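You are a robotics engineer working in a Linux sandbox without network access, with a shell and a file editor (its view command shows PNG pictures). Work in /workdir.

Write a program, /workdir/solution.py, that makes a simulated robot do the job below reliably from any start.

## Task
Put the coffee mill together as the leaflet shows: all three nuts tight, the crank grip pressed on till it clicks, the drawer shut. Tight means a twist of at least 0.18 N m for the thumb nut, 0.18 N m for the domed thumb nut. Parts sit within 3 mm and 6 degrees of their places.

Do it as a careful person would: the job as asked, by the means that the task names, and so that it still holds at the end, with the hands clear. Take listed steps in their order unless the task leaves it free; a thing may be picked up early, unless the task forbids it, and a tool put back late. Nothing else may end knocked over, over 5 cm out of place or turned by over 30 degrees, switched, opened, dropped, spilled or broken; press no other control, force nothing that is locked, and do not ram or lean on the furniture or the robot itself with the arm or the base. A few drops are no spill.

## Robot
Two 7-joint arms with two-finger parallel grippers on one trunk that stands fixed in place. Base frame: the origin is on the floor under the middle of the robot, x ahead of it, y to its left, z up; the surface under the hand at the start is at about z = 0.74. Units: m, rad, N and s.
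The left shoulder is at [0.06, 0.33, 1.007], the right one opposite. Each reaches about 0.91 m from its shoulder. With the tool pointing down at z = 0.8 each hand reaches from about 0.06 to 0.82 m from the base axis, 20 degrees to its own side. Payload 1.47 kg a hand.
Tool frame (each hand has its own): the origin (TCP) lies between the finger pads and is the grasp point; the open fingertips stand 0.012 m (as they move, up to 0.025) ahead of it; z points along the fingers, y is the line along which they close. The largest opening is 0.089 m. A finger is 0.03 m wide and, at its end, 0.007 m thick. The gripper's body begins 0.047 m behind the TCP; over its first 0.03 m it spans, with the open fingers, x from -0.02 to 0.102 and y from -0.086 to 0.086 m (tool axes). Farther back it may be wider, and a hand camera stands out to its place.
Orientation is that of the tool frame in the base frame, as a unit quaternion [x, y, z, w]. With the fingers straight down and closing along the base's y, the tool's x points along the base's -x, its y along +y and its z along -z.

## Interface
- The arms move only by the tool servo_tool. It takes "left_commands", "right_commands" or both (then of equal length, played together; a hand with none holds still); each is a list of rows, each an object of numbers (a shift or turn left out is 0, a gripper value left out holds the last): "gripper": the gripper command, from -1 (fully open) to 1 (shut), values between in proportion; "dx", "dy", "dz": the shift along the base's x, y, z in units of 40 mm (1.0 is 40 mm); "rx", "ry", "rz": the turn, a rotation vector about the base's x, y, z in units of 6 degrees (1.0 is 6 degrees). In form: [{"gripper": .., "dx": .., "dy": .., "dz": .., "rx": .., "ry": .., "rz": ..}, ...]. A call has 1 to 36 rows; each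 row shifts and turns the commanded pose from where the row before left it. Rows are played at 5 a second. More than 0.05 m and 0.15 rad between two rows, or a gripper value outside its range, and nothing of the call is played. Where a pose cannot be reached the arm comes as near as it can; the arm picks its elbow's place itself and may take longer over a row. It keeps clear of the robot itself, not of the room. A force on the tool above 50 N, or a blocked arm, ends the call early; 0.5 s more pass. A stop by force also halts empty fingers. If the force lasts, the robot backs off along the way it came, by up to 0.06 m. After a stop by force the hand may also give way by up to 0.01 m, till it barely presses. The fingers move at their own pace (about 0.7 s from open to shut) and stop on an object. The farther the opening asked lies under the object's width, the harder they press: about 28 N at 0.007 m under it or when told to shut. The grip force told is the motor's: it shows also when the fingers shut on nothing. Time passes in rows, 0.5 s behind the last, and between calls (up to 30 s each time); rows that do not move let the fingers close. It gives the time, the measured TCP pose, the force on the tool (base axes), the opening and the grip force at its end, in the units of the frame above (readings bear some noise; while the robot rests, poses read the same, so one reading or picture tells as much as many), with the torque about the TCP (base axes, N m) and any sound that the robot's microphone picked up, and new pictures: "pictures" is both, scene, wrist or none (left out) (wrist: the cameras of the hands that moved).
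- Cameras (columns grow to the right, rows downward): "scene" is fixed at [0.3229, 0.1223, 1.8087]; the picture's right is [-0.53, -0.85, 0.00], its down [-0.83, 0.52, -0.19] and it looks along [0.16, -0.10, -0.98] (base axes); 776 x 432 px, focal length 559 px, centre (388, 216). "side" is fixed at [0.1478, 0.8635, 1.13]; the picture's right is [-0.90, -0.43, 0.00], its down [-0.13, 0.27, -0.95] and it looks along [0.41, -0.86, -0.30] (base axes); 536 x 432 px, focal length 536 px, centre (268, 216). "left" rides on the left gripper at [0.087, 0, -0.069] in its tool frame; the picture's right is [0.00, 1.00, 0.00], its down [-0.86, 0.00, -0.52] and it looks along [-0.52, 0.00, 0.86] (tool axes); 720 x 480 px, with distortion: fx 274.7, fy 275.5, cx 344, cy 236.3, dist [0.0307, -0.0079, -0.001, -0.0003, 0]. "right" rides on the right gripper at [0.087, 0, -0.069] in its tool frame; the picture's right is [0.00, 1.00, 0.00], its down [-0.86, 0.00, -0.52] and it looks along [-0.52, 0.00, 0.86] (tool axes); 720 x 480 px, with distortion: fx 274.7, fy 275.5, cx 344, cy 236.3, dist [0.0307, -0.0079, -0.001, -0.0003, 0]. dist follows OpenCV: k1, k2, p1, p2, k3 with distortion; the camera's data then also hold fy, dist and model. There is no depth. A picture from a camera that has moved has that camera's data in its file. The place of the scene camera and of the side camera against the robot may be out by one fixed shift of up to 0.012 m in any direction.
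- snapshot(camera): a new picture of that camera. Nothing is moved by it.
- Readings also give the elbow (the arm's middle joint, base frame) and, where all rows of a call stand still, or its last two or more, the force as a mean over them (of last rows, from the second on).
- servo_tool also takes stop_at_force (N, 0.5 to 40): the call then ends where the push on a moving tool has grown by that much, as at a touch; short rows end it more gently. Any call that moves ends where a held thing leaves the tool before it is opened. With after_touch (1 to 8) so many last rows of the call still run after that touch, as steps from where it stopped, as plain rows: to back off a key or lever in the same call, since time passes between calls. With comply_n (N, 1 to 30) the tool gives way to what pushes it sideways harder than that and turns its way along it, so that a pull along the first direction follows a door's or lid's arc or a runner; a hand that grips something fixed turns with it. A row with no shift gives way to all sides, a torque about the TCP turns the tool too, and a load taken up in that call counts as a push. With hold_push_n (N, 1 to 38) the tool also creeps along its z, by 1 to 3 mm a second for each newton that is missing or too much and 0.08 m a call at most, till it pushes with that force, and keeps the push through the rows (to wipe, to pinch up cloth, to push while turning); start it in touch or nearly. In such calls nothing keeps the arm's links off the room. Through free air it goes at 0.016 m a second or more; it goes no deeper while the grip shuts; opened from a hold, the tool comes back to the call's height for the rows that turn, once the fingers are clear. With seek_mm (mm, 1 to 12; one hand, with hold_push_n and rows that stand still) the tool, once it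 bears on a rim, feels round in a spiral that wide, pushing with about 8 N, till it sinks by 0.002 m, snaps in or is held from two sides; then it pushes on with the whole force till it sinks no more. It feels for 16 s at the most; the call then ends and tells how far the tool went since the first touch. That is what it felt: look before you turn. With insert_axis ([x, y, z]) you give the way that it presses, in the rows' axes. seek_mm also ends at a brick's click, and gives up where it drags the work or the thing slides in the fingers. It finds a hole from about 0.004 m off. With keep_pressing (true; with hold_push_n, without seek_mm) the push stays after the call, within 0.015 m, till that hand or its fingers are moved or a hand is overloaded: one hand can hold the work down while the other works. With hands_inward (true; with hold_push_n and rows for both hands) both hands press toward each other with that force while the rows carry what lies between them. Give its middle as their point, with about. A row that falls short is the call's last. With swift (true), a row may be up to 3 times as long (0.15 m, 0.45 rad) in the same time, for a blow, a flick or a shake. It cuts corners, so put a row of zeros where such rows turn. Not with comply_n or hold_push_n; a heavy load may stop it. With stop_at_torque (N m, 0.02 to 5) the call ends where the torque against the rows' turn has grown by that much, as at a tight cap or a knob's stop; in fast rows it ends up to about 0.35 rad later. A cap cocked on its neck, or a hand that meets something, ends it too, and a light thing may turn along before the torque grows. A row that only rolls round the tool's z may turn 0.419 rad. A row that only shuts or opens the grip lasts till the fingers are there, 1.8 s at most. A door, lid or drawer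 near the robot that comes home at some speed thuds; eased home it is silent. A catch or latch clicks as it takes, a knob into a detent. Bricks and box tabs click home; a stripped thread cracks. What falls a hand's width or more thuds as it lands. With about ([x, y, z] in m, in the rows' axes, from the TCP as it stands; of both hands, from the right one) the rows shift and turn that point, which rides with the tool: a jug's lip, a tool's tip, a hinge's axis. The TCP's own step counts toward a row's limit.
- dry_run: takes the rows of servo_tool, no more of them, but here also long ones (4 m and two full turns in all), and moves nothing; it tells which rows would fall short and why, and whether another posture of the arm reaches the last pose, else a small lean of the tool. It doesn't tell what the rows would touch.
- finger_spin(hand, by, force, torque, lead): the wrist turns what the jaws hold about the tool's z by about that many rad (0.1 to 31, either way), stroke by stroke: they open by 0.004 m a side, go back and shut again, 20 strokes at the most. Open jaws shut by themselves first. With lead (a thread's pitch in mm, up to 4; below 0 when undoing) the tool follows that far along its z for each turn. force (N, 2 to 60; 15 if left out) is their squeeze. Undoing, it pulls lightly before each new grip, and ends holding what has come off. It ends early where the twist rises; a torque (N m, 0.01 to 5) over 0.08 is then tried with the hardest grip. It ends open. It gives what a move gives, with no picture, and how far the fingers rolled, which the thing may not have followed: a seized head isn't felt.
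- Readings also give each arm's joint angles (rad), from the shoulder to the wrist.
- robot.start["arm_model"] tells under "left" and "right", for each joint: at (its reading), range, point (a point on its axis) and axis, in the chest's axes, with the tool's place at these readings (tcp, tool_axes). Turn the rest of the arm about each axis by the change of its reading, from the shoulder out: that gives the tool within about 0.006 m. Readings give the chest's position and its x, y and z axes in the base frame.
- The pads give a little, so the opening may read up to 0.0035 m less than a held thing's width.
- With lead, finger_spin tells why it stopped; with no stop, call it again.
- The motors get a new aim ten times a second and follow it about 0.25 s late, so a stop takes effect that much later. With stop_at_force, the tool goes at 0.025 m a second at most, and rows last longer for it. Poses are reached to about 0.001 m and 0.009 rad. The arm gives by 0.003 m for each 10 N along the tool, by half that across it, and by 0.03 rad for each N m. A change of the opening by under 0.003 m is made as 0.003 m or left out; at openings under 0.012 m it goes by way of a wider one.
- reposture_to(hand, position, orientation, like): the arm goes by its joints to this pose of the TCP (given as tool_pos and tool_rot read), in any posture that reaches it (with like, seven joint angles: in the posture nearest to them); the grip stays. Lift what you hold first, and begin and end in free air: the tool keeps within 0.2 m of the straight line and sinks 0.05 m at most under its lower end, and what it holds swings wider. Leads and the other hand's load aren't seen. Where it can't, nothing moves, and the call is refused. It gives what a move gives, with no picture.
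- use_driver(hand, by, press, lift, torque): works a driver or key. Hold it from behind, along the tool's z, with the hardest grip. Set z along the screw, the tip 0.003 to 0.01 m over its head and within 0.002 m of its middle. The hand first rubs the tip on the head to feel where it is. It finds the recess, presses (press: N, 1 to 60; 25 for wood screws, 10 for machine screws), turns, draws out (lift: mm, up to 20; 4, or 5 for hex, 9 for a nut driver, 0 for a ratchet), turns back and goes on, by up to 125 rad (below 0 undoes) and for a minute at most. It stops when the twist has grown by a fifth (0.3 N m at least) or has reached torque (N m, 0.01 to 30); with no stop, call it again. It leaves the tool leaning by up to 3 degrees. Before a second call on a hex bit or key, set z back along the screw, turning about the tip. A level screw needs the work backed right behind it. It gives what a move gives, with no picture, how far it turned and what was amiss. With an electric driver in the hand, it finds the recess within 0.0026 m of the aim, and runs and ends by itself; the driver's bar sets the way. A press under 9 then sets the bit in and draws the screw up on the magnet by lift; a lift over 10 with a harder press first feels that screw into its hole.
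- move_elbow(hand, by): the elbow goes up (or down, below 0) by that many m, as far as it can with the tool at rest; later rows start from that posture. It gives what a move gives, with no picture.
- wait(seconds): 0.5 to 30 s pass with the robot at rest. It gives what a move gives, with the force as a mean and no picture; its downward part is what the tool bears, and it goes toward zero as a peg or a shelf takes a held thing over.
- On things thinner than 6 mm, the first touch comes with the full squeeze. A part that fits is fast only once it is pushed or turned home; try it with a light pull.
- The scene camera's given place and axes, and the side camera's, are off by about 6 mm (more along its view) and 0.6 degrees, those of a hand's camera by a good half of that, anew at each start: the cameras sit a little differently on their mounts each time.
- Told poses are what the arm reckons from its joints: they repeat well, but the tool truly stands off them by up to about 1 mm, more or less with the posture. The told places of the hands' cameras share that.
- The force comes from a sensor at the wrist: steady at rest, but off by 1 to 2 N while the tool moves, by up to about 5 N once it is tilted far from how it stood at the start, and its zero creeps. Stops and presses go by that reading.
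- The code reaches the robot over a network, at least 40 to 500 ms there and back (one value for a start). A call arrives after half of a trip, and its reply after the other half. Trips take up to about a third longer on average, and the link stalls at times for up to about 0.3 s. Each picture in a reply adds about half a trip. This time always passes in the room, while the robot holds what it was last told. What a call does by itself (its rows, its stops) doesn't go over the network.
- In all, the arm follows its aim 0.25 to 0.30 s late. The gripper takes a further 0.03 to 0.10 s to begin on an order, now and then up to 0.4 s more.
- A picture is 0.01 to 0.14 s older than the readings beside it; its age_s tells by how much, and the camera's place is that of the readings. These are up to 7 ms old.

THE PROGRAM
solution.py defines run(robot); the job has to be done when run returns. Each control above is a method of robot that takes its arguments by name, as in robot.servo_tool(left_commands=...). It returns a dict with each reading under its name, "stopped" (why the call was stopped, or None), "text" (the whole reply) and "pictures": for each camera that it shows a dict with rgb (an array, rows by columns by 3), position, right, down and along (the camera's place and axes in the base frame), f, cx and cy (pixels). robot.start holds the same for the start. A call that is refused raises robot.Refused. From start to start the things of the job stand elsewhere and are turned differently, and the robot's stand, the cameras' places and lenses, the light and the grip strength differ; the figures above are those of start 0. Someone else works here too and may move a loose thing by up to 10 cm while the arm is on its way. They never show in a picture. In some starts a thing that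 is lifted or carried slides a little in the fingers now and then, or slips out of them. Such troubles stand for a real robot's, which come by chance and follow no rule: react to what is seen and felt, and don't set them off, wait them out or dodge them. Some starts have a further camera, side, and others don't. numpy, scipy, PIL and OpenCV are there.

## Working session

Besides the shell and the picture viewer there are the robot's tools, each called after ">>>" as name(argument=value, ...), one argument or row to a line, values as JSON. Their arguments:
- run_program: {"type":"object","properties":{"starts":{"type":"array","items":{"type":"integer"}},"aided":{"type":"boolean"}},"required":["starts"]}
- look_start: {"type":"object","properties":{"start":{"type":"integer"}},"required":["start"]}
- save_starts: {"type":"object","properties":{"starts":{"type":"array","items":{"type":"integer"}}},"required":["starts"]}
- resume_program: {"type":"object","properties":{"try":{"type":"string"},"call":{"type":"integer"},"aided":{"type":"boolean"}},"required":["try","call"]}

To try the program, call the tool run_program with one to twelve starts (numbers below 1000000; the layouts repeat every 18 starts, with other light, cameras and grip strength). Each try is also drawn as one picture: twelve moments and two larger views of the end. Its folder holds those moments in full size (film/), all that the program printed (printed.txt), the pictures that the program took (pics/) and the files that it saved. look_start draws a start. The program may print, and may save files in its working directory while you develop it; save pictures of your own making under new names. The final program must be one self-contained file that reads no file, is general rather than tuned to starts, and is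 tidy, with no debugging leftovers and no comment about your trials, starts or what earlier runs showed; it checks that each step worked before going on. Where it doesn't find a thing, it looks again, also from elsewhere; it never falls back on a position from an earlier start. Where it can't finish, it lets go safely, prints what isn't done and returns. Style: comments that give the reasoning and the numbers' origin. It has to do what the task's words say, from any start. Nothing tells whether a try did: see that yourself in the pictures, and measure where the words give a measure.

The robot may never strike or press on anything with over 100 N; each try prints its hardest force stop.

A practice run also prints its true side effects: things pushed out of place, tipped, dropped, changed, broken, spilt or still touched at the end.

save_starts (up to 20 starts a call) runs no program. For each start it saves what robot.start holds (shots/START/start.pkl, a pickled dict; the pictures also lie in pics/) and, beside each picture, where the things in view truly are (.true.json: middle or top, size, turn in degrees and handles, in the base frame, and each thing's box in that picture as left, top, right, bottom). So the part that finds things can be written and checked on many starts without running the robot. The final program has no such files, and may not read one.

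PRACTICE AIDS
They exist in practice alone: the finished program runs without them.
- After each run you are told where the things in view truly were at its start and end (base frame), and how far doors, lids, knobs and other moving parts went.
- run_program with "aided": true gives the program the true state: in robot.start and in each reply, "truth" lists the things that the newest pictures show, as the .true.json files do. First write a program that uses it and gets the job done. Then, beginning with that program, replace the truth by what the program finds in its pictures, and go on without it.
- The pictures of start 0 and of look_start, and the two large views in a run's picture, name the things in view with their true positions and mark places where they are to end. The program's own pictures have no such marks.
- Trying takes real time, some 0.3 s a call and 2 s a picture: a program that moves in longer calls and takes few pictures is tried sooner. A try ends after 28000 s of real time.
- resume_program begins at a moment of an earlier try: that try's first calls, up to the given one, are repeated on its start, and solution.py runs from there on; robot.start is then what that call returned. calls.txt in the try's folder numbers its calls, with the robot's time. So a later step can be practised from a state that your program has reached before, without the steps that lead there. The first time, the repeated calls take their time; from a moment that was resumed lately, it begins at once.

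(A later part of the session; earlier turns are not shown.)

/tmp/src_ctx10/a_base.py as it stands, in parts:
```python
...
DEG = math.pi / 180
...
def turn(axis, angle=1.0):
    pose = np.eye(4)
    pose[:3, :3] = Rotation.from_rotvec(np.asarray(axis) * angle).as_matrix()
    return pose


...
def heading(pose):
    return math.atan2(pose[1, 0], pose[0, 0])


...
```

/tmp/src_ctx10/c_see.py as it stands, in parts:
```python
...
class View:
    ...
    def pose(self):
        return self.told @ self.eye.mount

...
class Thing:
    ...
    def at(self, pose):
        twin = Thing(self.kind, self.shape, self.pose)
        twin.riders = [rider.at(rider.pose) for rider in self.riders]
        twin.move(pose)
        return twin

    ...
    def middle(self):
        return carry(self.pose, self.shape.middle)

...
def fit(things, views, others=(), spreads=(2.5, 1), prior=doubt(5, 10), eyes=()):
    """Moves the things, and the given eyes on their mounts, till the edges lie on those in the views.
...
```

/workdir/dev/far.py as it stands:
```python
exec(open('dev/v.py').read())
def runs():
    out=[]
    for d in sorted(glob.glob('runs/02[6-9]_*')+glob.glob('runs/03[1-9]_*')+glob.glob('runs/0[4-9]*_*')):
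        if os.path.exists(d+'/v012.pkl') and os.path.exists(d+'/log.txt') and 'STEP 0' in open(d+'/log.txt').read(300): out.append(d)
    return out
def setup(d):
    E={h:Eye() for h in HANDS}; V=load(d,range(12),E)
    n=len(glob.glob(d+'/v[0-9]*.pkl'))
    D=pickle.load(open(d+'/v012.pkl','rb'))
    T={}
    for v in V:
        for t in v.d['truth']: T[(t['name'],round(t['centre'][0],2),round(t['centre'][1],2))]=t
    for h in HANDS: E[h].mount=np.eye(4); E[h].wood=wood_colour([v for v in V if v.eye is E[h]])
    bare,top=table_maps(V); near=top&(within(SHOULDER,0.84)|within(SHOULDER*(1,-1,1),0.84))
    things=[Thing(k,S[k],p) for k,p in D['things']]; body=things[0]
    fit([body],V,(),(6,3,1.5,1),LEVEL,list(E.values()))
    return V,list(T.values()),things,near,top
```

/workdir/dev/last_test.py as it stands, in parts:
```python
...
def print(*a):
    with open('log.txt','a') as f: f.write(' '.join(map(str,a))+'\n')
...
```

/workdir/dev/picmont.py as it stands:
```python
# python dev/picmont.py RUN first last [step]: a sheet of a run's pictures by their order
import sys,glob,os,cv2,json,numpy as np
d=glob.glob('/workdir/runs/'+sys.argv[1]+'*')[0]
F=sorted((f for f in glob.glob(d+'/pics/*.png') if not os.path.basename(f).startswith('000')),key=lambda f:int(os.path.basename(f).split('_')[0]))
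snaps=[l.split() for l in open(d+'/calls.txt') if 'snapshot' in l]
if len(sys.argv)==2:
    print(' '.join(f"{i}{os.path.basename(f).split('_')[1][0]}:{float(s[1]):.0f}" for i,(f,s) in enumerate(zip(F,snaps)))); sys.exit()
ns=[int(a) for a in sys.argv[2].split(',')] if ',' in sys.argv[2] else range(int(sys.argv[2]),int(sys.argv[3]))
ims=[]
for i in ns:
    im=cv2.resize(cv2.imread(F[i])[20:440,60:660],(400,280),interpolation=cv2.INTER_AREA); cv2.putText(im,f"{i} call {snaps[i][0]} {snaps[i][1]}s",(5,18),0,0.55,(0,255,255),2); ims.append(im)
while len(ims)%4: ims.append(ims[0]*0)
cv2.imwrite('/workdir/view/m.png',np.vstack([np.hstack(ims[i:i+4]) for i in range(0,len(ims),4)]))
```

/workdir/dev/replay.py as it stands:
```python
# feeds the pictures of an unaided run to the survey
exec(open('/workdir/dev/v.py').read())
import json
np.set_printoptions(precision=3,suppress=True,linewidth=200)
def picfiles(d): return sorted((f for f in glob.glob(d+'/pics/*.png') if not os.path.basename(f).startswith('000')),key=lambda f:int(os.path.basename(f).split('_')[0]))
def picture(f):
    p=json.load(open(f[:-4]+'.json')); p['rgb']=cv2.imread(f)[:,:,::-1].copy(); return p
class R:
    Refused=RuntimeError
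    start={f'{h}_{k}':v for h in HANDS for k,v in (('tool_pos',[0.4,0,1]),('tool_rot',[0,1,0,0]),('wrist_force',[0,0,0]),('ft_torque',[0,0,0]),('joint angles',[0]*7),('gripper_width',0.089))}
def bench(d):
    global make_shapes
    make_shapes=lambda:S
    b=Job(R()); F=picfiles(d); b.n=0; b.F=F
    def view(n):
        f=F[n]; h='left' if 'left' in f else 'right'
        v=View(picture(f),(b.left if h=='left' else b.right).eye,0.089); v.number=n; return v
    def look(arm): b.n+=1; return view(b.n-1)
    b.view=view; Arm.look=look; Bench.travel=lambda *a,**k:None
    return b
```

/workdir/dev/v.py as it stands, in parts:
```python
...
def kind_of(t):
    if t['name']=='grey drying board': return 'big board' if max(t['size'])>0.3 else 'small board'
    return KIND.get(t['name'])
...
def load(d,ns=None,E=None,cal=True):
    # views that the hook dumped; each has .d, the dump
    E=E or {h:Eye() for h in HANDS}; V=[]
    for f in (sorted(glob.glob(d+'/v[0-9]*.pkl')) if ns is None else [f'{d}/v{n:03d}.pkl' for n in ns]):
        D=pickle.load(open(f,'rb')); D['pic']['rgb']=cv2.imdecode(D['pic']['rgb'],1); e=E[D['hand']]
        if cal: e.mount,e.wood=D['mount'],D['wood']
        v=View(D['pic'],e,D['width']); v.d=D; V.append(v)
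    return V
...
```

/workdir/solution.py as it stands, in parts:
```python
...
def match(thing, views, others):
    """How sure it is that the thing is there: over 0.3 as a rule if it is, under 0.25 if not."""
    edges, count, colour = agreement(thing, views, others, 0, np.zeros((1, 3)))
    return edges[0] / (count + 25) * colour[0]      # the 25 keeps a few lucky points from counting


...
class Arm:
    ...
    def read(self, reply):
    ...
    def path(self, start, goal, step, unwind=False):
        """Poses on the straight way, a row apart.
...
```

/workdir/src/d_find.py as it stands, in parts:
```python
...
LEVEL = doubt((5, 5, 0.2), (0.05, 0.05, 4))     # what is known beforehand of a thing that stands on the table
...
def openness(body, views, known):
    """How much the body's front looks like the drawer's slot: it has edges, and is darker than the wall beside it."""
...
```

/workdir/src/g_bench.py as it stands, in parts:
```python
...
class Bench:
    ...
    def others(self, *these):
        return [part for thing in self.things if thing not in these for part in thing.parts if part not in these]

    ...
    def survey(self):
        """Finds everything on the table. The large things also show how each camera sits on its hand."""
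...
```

```bash
cd /workdir; cmp solution.py /tmp/final_v3.py && cmp solution.py runs/039_start107/solution.py && echo same; cat > /tmp/gz.py <<'EOF'
exec(open('dev/far.py').read())
import collections,re
A=collections.defaultdict(list)
for d in runs():
    if not os.path.exists(d+'/state12.pkl'): continue
    snap=[int(m.group(1)) for l in open(d+'/log.txt') if 'snap' in l and 'heard' in l for m in [re.match(r'\[(\d+)',l)]]
    if not snap: continue
    seen=set()
    for f in sorted(glob.glob(d+'/v[0-9]*.pkl'))[-30:]:
        D=pickle.load(open(f,'rb')); T={kind_of(t):t for t in D['truth']}
        if 'grip' in T and 'crank' in T and D['held']!='grip' and 0.91<T['grip']['centre'][2]<0.93:
            k=('clicked' if D['call']>snap[-1] else 'resting',T['crank']['tilt'])
            if k not in seen: seen.add(k); A[k].append(T['grip']['centre'][2])
for k in sorted(A): print(k,dict(collections.Counter(A[k])))
EOF
python /tmp/gz.py
```

```text
same
('clicked', 0) {0.916: 2}
('clicked', 1) {0.915: 6, 0.914: 8}
('clicked', 2) {0.914: 6}
('resting', 1) {0.916: 12, 0.917: 1, 0.915: 2}
('resting', 2) {0.915: 1}
```

View /workdir/runs/039_start107/film.png

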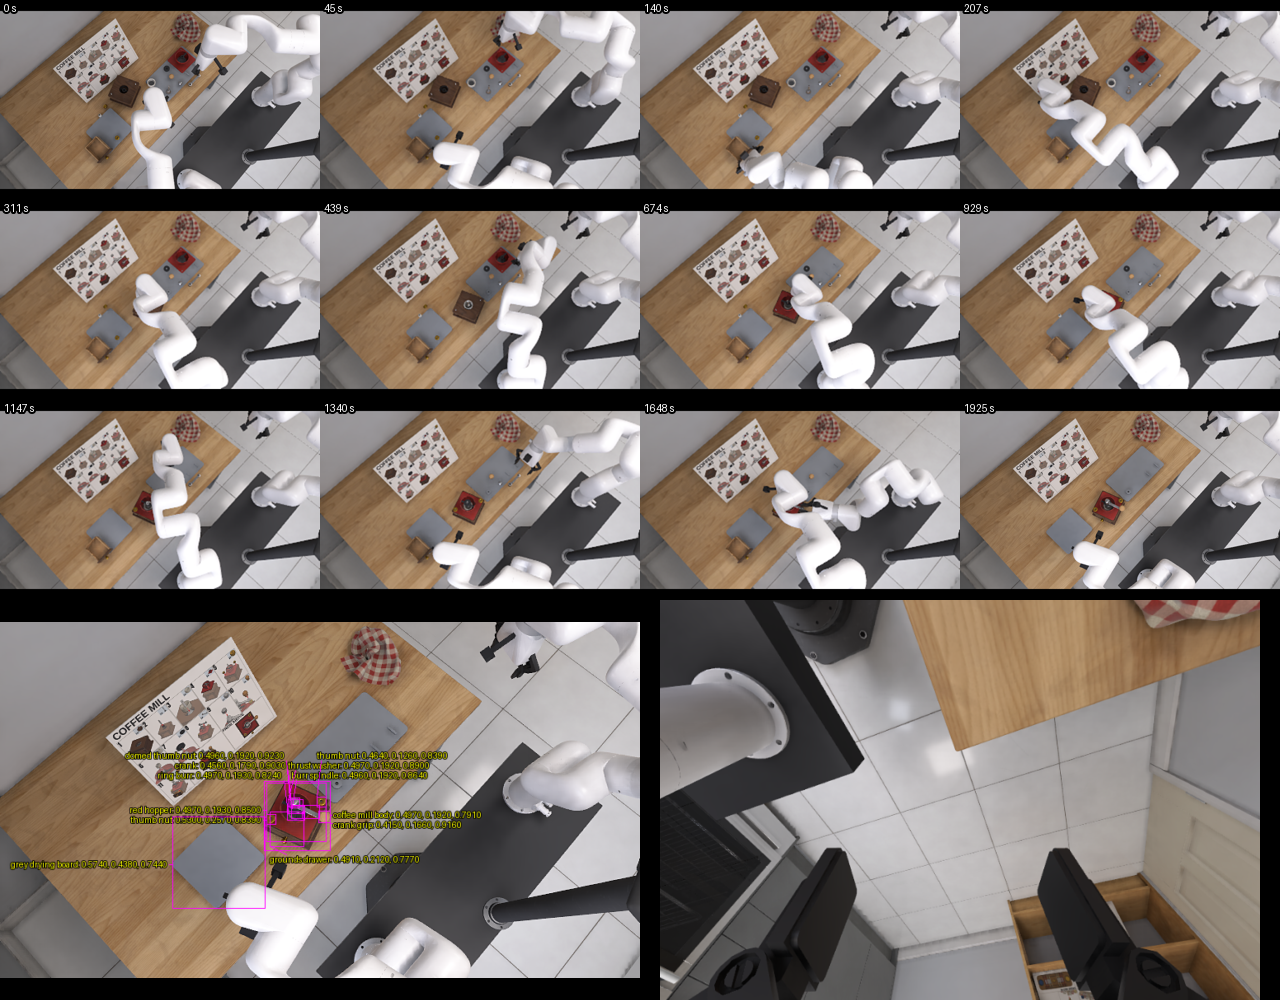

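>>> run_program(
  starts=[90,91,104,119,121],
)

```text
start 90: the program ran to its end; ended at 2531 s after 1285 calls; force stops 0; side effects: none; picture: runs/040_start90/film.png
truly, at the start (base frame, m): coffee mill body middle [0.597, 0.098, 0.791], turned 82.0 degrees; burr spindle middle [0.447, -0.031, 0.808], turned -178.0 degrees; ring burr middle [0.642, -0.049, 0.758], turned 78.0 degrees; red hopper middle [0.568, -0.275, 0.772], turned -90.0 degrees; white bush middle [0.61, 0.423, 0.754], turned 25.0 degrees; thrust washer middle [0.425, -0.2, 0.744], turned -95.0 degrees; crank middle [0.468, -0.23, 0.765], turned 92.0 degrees; grounds drawer middle [0.49, 0.403, 0.772], turned 159.0 degrees; thumb nut middle [0.636, 0.311, 0.756], turned -63.0 degrees; thumb nut middle [0.591, 0.246, 0.756], turned -65.0 degrees; domed thumb nut middle [0.446, -0.125, 0.759], turned 116.0 degrees; crank grip middle [0.509, -0.112, 0.765], turned 163.0 degrees; grey drying board middle [0.54, -0.185, 0.748], turned -90.0 degrees; grey drying board middle [0.57, 0.34, 0.744], turned -90.0 degrees
truly, at the end (base frame, m): coffee mill body middle [0.482, 0.114, 0.791], turned 178.0 degrees; burr spindle middle [0.481, 0.115, 0.864], turned 169.0 degrees; ring burr middle [0.481, 0.115, 0.824], turned -173.0 degrees; red hopper middle [0.482, 0.114, 0.85], turned 178.0 degrees; white bush middle [0.482, 0.115, 0.88], turned 26.0 degrees; thrust washer middle [0.482, 0.115, 0.89], turned -123.0 degrees; crank middle [0.439, 0.117, 0.903], turned 177.0 degrees; grounds drawer middle [0.482, 0.136, 0.777], turned 178.0 degrees; thumb nut middle [0.428, 0.064, 0.839], turned -140.0 degrees; thumb nut middle [0.536, 0.164, 0.839], turned -123.0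 degrees; domed thumb nut middle [0.481, 0.115, 0.923], turned 177.0 degrees; crank grip middle [0.396, 0.119, 0.915], turned -151.0 degrees; grey drying board middle [0.57, 0.34, 0.744], turned -90.0 degrees; grey drying board middle [0.54, -0.185, 0.748], turned -90.0 degrees
Trouble: the body doesn't come to stand as it should
Trouble: stopped in row 4 (right hand): the held thing left the tool; the commanded pose is now the measured one
The mill is put together.

start 91: the program ran to its end; ended at 1759 s after 994 calls; force stops 0; side effects: none; picture: runs/040_start91/film.png
truly, at the start (base frame, m): coffee mill body middle [0.638, 0.201, 0.791], turned -88.0 degrees; burr spindle middle [0.515, 0.064, 0.808], turned 31.0 degrees; ring burr middle [0.621, 0.024, 0.76], turned 170.0 degrees; red hopper middle [0.618, -0.175, 0.772], turned -90.0 degrees; white bush middle [0.529, 0.438, 0.75], turned 108.0 degrees; thrust washer middle [0.65, -0.056, 0.752], turned 96.0 degrees; crank middle [0.483, -0.156, 0.753], turned 88.0 degrees; grounds drawer middle [0.692, 0.53, 0.772], turned -46.0 degrees; thumb nut middle [0.568, 0.543, 0.756], turned 102.0 degrees; thumb nut middle [0.66, 0.32, 0.748], turned -27.0 degrees; domed thumb nut middle [0.473, 0.001, 0.751], turned 63.0 degrees; crank grip middle [0.709, -0.069, 0.757], turned -76.0 degrees; grey drying board middle [0.59, -0.085, 0.748], turned -90.0 degrees
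truly, at the end (base frame, m): coffee mill body middle [0.5, 0.201, 0.791], turned -169.0 degrees; burr spindle middle [0.501, 0.201, 0.864], turned 63.0 degrees; ring burr middle [0.501, 0.201, 0.824], turned -90.0 degrees; red hopper middle [0.501, 0.201, 0.85], turned -169.0 degrees; white bush middle [0.501, 0.201, 0.88], turned 80.0 degrees; thrust washer middle [0.501, 0.201, 0.89], turned 135.0 degrees; crank middle [0.459, 0.193, 0.903], turned -169.0 degrees; grounds drawer middle [0.497, 0.222, 0.777], turned -169.0 degrees; thumb nut middle [0.542, 0.262, 0.839], turned 101.0 degrees; thumb nut middle [0.459, 0.14, 0.839], turned -136.0 degrees; domed thumb nut middle [0.5, 0.201, 0.923], turned 39.0 degrees; crank grip middle [0.417, 0.184, 0.915], turned -18.0 degrees; grey drying board middle [0.629, 0.468, 0.744], turned -84.0 degrees
Trouble: the nut is no longer where it was
The mill is put together.

start 104: the program ran to its end; ended at 1868 s after 1086 calls; force stops 0; side effects: none; picture: runs/040_start104/film.png
truly, at the start (base frame, m): coffee mill body middle [0.635, 0.095, 0.791], turned -80.0 degrees; burr spindle middle [0.485, -0.065, 0.809], turned -90.0 degrees; ring burr middle [0.585, -0.06, 0.76], turned -90.0 degrees; red hopper middle [0.568, -0.275, 0.772], turned -90.0 degrees; white bush middle [0.512, 0.378, 0.754], turned -91.0 degrees; thrust washer middle [0.59, -0.145, 0.752], turned -90.0 degrees; crank middle [0.634, -0.152, 0.758], turned -141.0 degrees; grounds drawer middle [0.615, 0.406, 0.772], turned 96.0 degrees; thumb nut middle [0.561, 0.317, 0.756], turned -168.0 degrees; thumb nut middle [0.627, 0.225, 0.752], turned 173.0 degrees; domed thumb nut middle [0.433, -0.132, 0.752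], turned -92.0 degrees; crank grip middle [0.506, -0.172, 0.765], turned -108.0 degrees; grey drying board middle [0.559, 0.344, 0.744], turned -93.0 degrees; grey drying board middle [0.54, -0.185, 0.748], turned -90.0 degrees
truly, at the end (base frame, m): coffee mill body middle [0.479, 0.104, 0.791], turned -176.0 degrees; burr spindle middle [0.478, 0.104, 0.864], turned -3.0 degrees; ring burr middle [0.479, 0.105, 0.824], turned 83.0 degrees; red hopper middle [0.479, 0.104, 0.85], turned -176.0 degrees; white bush middle [0.479, 0.104, 0.88], turned -154.0 degrees; thrust washer middle [0.479, 0.104, 0.89], turned -18.0 degrees; crank middle [0.436, 0.102, 0.903], turned -177.0 degrees; grounds drawer middle [0.478, 0.126, 0.777], turned -176.0 degrees; thumb nut middle [0.431, 0.049, 0.839], turned 152.0 degrees; thumb nut middle [0.528, 0.159, 0.839], turned -128.0 degrees; domed thumb nut middle [0.478, 0.104, 0.923], turned -27.0 degrees; crank grip middle [0.393, 0.1, 0.915], turned -76.0 degrees; grey drying board middle [0.559, 0.344, 0.744], turned -93.0 degrees; grey drying board middle [0.54, -0.185, 0.748], turned -90.0 degrees
Trouble: the fingers missed the nut
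The mill is put together.

start 119: the program ran to its end; ended at 1879 s after 1067 calls; force stops 0; side effects: none; picture: runs/040_start119/film.png
truly, at the start (base frame, m): coffee mill body middle [0.635, 0.144, 0.791], turned 96.0 degrees; burr spindle middle [0.492, 0.028, 0.808], turned 180.0 degrees; ring burr middle [0.598, 0.003, 0.76], turned -26.0 degrees; red hopper middle [0.568, -0.225, 0.772], turned -90.0 degrees; white bush middle [0.527, 0.464, 0.754], turned -24.0 degrees; thrust washer middle [0.458, -0.047, 0.752], turned -110.0 degrees; crank middle [0.59, -0.118, 0.757], turned 176.0 degrees; grounds drawer middle [0.643, 0.489, 0.771], turned -122.0 degrees; thumb nut middle [0.486, 0.402, 0.756], turned -124.0 degrees; thumb nut middle [0.553, 0.303, 0.756], turned -143.0 degrees; domed thumb nut middle [0.45, -0.206, 0.759], turned 66.0 degrees; crank grip middle [0.505, -0.128, 0.765], turned 19.0 degrees; grey drying board middle [0.54, -0.135, 0.748], turned -90.0 degrees; grey drying board middle [0.566, 0.388, 0.744], turned -98.0 degrees
truly, at the end (base frame, m): coffee mill body middle [0.499, 0.166, 0.791], turned -177.0 degrees; burr spindle middle [0.498, 0.166, 0.864], turned 174.0 degrees; ring burr middle [0.498, 0.166, 0.824], turned 73.0 degrees; red hopper middle [0.499, 0.166, 0.85], turned -177.0 degrees; white bush middle [0.498, 0.166, 0.88], turned -110.0 degrees; thrust washer middle [0.498, 0.166, 0.89], turned -17.0 degrees; crank middle [0.456, 0.163, 0.903], turned -177.0 degrees; grounds drawer middle [0.498, 0.187, 0.777], turned -177.0 degrees; thumb nut middle [0.548, 0.22, 0.839], turned -109.0 degrees; thumb nut middle [0.449, 0.111, 0.839], turned 27.0 degrees; domed thumb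 nut middle [0.498, 0.166, 0.923], turned 87.0 degrees; crank grip middle [0.413, 0.161, 0.916], turned 50.0 degrees; grey drying board middle [0.566, 0.388, 0.744], turned -98.0 degrees
Trouble: the fingers missed the bush
The mill is put together.

start 121: the program ran to its end; ended at 1744 s after 966 calls; force stops 0; side effects: none; picture: runs/040_start121/film.png
truly, at the start (base frame, m): coffee mill body middle [0.581, 0.172, 0.791], turned 29.0 degrees; burr spindle middle [0.438, 0.016, 0.808], turned 28.0 degrees; ring burr middle [0.509, 0.021, 0.76], turned 132.0 degrees; red hopper middle [0.51, -0.233, 0.772], turned -93.0 degrees; white bush middle [0.449, 0.346, 0.754], turned 39.0 degrees; thrust washer middle [0.572, -0.092, 0.752], turned 45.0 degrees; crank middle [0.383, -0.201, 0.759], turned 22.0 degrees; grounds drawer middle [0.572, 0.443, 0.772], turned -48.0 degrees; thumb nut middle [0.423, 0.396, 0.751], turned -165.0 degrees; thumb nut middle [0.462, 0.478, 0.756], turned -111.0 degrees; domed thumb nut middle [0.416, -0.1, 0.759], turned 160.0 degrees; crank grip middle [0.48, -0.073, 0.765], turned 131.0 degrees; grey drying board middle [0.487, -0.142, 0.748], turned -93.0 degrees; grey drying board middle [0.53, 0.4, 0.744], turned -98.0 degrees; red napkin middle [0.658, -0.421, 0.761], its own corners [[0.663, -0.402, 0.741], [0.754, -0.445, 0.742], [0.721, -0.34, 0.741], [0.557, -0.384, 0.741]], 33% lying open
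truly, at the end (base frame, m): coffee mill body middle [0.505, 0.176, 0.791], turned -175.0 degrees; burr spindle middle [0.505, 0.176, 0.864], turned 116.0 degrees; ring burr middle [0.505, 0.176, 0.824], turned 174.0 degrees; red hopper middle [0.506, 0.176, 0.85], turned -175.0 degrees; white bush middle [0.506, 0.176, 0.88], turned 35.0 degrees; thrust washer middle [0.506, 0.176, 0.89], turned 103.0 degrees; crank middle [0.463, 0.173, 0.903], turned -176.0 degrees; grounds drawer middle [0.503, 0.197, 0.777], turned -175.0 degrees; thumb nut middle [0.553, 0.232, 0.839], turned -162.0 degrees; thumb nut middle [0.458, 0.12, 0.839], turned 148.0 degrees; domed thumb nut middle [0.505, 0.176, 0.923], turned 146.0 degrees; crank grip middle [0.42, 0.17, 0.916], turned 148.0 degrees; grey drying board middle [0.53, 0.4, 0.744], turned -98.0 degrees; red napkin middle [0.658, -0.421, 0.761], its own corners [[0.663, -0.402, 0.741], [0.754, -0.445, 0.742], [0.721, -0.34, 0.741], [0.557, -0.384, 0.741]], 33% lying open; grey drying board middle [0.487, -0.142, 0.748], turned -93.0 degrees
The mill is put together.
```

View /workdir/runs/040_start90/film.png

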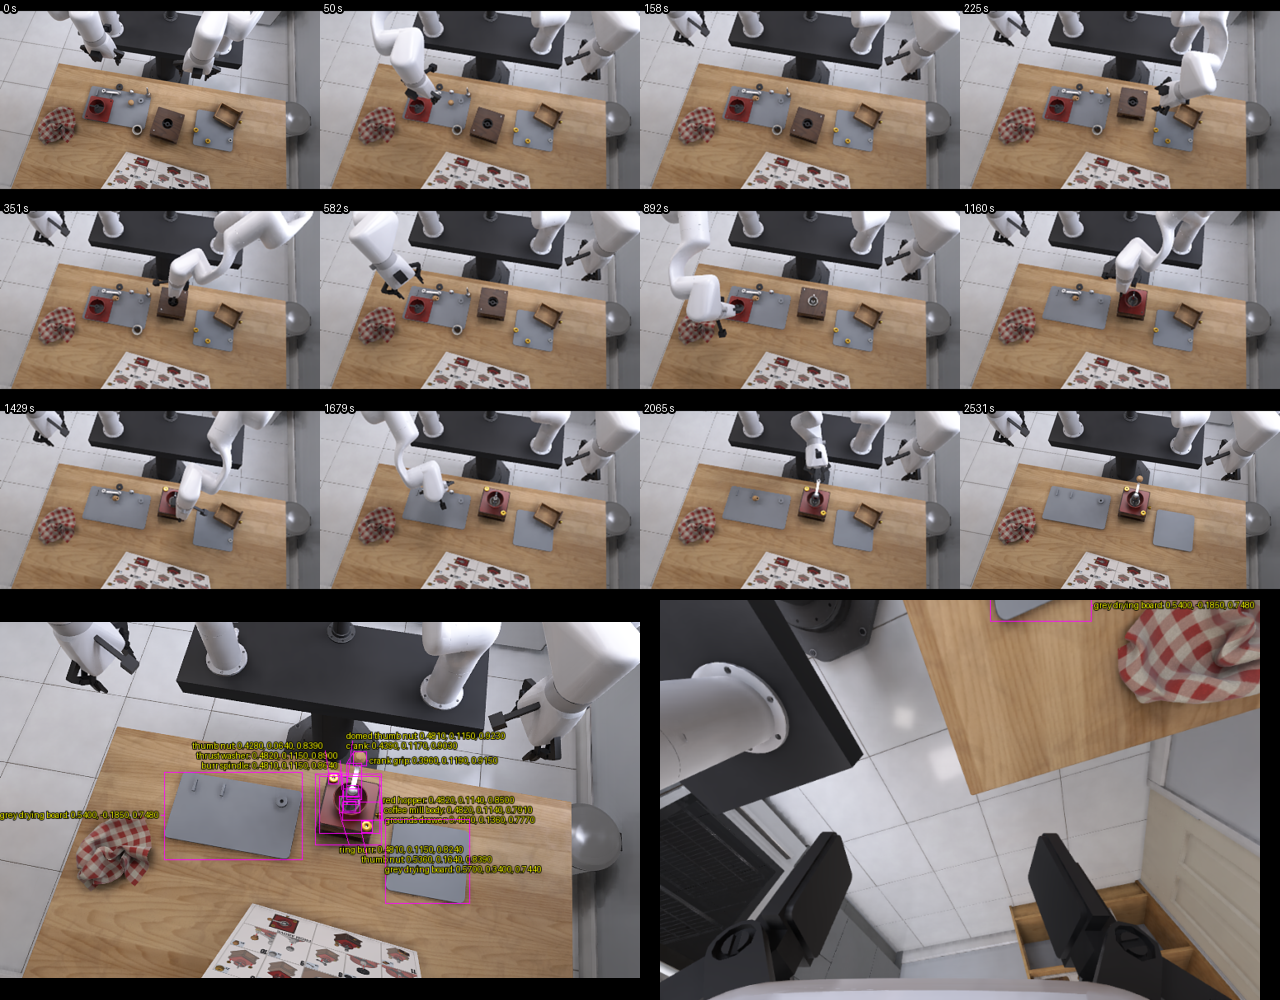

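```bash
cd /workdir; cmp solution.py runs/040_start121/solution.py && echo same; python dev/picmont.py 040_start90; echo; python dev/picmont.py 039_start107
```

```text
same
0l:15 1l:19 2l:24 3l:27 4l:32 5l:36 6r:51 7r:55 8r:60 9r:63 10r:68 11r:72 12r:107 13r:115 14r:120 15r:131 16r:138 17r:144 18l:163 19l:171 20l:180 21l:201 22l:215 23l:223 24l:228 25l:253 26l:266 27l:275 28l:279 29l:299 30l:314 31l:322 32l:327 33l:345 34l:360 35l:368 36l:372 37l:394 38l:407 39l:415 40l:420 41l:438 42l:450 43l:458 44l:476 45l:483 46l:488 47l:496 48l:500 49l:505 50l:508 51l:513 52l:518 53r:530 54r:534 55r:539 56r:543 57r:547 58r:552 59r:587 60r:594 61r:598 62r:607 63r:614 64r:620 65l:640 66l:649 67r:661 68r:676 69l:699 70l:707 71l:712 72l:720 73l:725 74l:742 75l:756 76l:763 77l:783 78l:791 79l:796 80l:801 81l:807 82l:820 83l:843 84l:853 85l:869 86l:876 87r:887 88r:892 89r:898 90r:910 91r:930 92r:936 93r:956 94r:964 95l:975 96l:980 97l:987 98l:997 99l:1022 100l:1027 101l:1038 102l:1046 103l:1231 104l:1239 105l:1247 106l:1253 107l:1259 108l:1270 109l:1292 110l:1300 111l:1331 112l:1340 113l:1570 114l:1579 115l:1585 116l:1591 117l:1598 118l:1609 119l:1630 120l:1634 121l:1653 122l:1660 123r:1672 124r:1679 125r:1687 126l:1707 127l:1733 128l:1740 129l:1754 130l:1762 131r:1771 132r:1777 133r:1784 134r:1795 135l:1824 136l:1829 137l:1835 138l:1844 139l:1852 140r:1862 141r:1869 142r:1874 143r:1887 144r:1904 145r:1907 146r:1953 147r:1961 148r:1968 149r:1974 150r:1980 151l:1998 152l:2019 153l:2025 154l:2040 155l:2048 156r:2214 157r:2223 158r:2230 159r:2237 160r:2243 161r:2259 162r:2285 163r:2289 164r:2312 165r:2321 166l:2351 167l:2358 168l:2365 169l:2372 170l:2378 171l:2391 172l:2414 173l:2466 174l:2471 175l:2480 176l:2485 177l:2494

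0l:11 1l:15 2l:19 3l:21 4l:25 5l:29 6r:45 7r:48 8r:52 9r:55 10r:59 11r:63 12r:97 13r:102 14r:106 15l:119 16l:126 17l:131 18r:154 19r:161 20r:165 21l:183 22l:186 23l:195 24l:200 25l:207 26l:212 27l:218 28l:226 29l:229 30l:250 31l:264 32l:271 33l:276 34l:280 35l:285 36l:299 37l:311 38l:317 39l:346 40l:352 41l:357 42l:362 43l:368 44l:374 45l:395 46l:402 47l:417 48l:423 49l:429 50l:434 51l:439 52r:453 53r:475 54r:479 55r:496 56r:506 57l:514 58l:520 59l:526 60l:533 61l:555 62l:561 63l:577 64l:585 65l:749 66l:756 67l:763 68l:776 69l:781 70l:793 71l:816 72l:826 73l:831 74l:838 75l:847 76l:863 77l:868 78l:876 79l:883 80l:1064 81l:1071 82l:1076 83l:1081 84l:1087 85l:1095 86l:1114 87l:1116 88l:1130 89l:1136 90l:1142 91l:1147 92l:1152 93l:1161 94l:1192 95l:1197 96l:1204 97l:1208 98l:1215 99r:1225 100r:1230 101r:1235 102r:1240 103r:1245 104r:1250 105l:1267 106l:1285 107l:1290 108l:1305 109l:1310 110r:1320 111r:1326 112r:1332 113l:1351 114l:1372 115l:1375 116l:1417 117l:1424 118r:1436 119r:1443 120r:1448 121l:1465 122l:1480 123l:1485 124l:1497 125l:1503 126l:1663 127l:1670 128l:1677 129l:1682 130l:1686 131l:1696 132l:1714 133l:1718 134l:1731 135l:1737 136l:1764 137l:1771 138l:1779 139l:1784 140l:1788 141l:1806 142l:1824 143l:1871 144l:1876 145l:1883 146l:1888 147l:1896
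```

```bash
cd /workdir; python dev/picmont.py 040_start90 22,24,26,28,30,32,34,36,38,40,134,135,140,141,143,144; cp view/m.png view/m1.png; python dev/picmont.py 039_start107 70,71,72,73,74,75,76,77
```

```text
(no output)
```

View /workdir/view/m1.png

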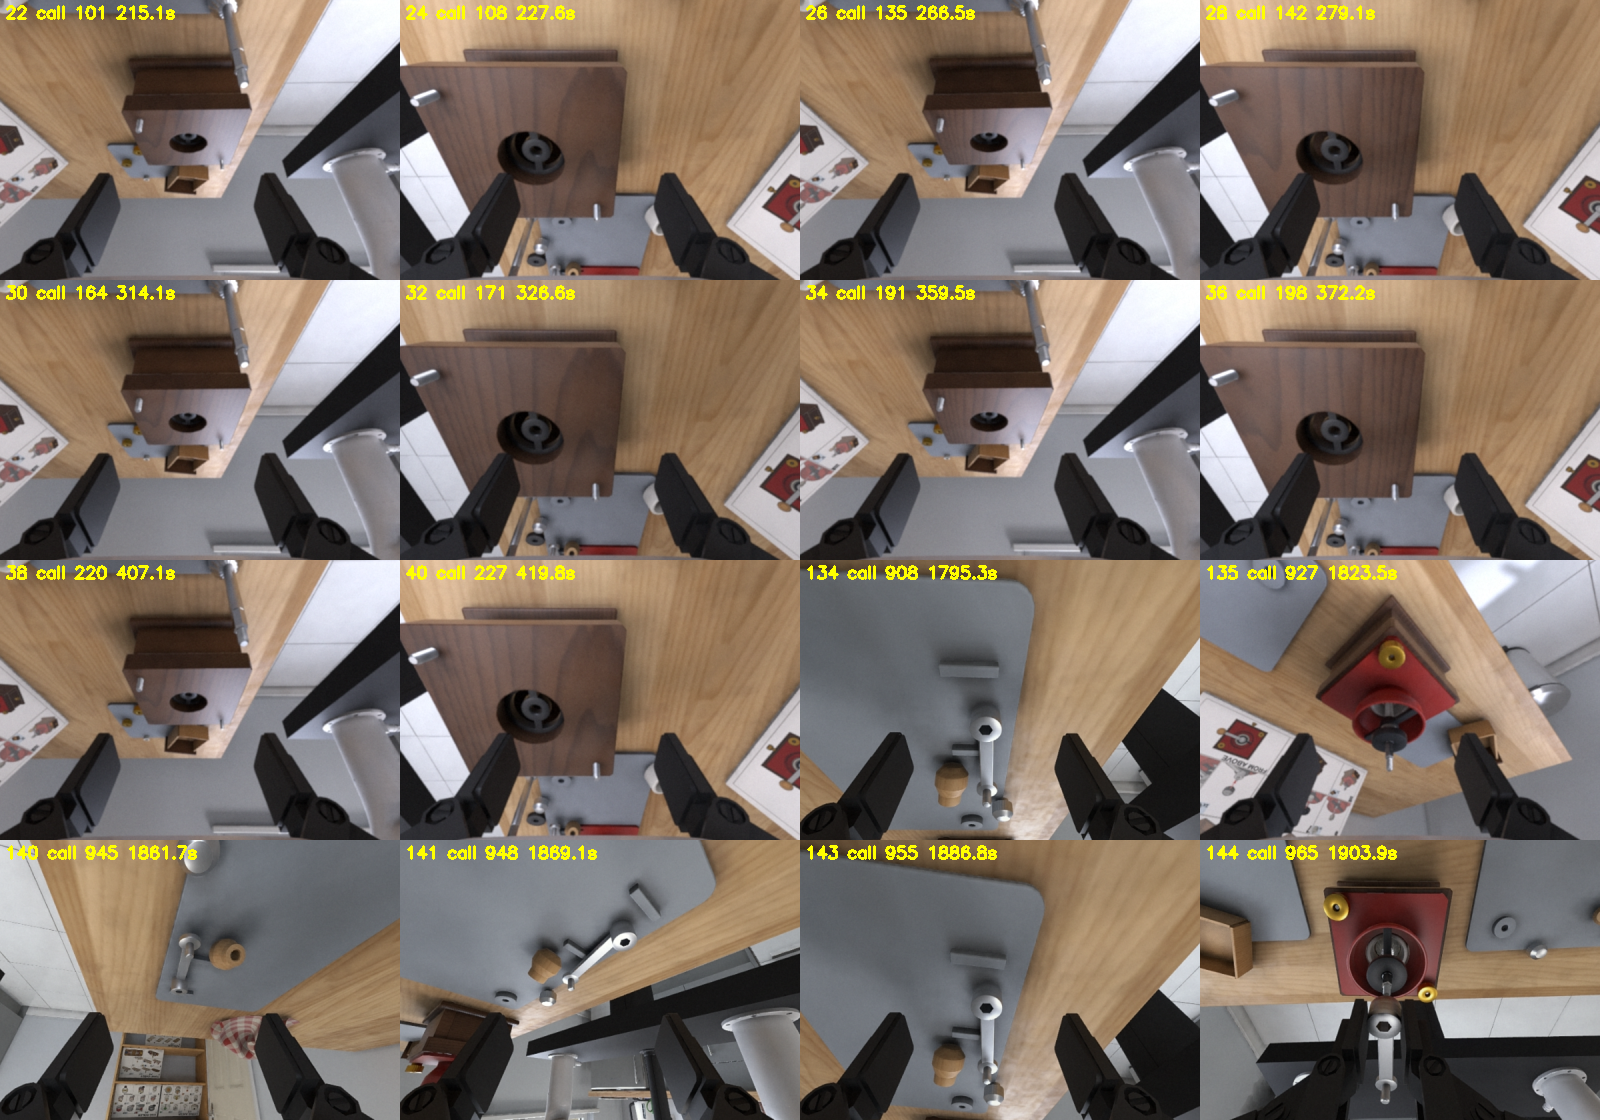

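```bash
cd /workdir; python dev/picmont.py 040_start90 18,19,22,23,26,27,65,66; cat > /tmp/r3.py <<'EOF'
exec(open('/workdir/dev/replay.py').read())
b=bench('runs/040_start90')
_seek=seek
def seek(thing,views,*a):
    r=_seek(thing,views,*a)
    if thing.kind=='body': print('seek',thing.kind,len(views),[(round(float(s),2),t.middle.round(3).tolist(),round(heading(t.pose)/DEG)) for s,t in r[:3]],flush=True)
    return r
b.survey(); print('survey',b.n,b.mill.middle,round(heading(b.mill.pose)/DEG))
V=[b.view(18),b.view(19)]
for views,name in ((b.views,'far'),(V,'close')):
  for q in range(4):
    g=b.mill.at(b.mill.pose@turn(Z,q*90*DEG)); o=b.others(b.mill); e=fit([g],views,o,(2.5,1.5,0.8),LEVEL)
    print(name,round(heading(g.pose)/DEG),'evidence %.0f match %.2f open %.2f'%(e,match(g,views,o),openness(g,views,o)))
pickle.dump(([(t.kind,t.pose) for t in b.things],[(a.eye.mount,a.eye.wood) for a in b.arms],b.near,b.n),open('/tmp/s90.pkl','wb'))
EOF
timeout 400 python /tmp/r3.py
```

```text
seek body 12 [(0.3, [0.598, 0.105, 0.792], -8), (0.19, [0.613, 0.103, 0.793], 82), (0.12, [0.583, 0.09, 0.8], -98)]
survey 18 [0.596 0.098 0.791] -8
far -8 evidence 933 match 0.46 open 105.08
far 82 evidence 1101 match 0.49 open 113.90
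far 172 evidence 928 match 0.47 open 105.10
far -98 evidence 1075 match 0.50 open 113.16
close -8 evidence 235 match 0.38 open 22.88
close 82 evidence 296 match 0.42 open 24.78
close 172 evidence 240 match 0.40 open 22.96
close -98 evidence 291 match 0.42 open 24.36
```

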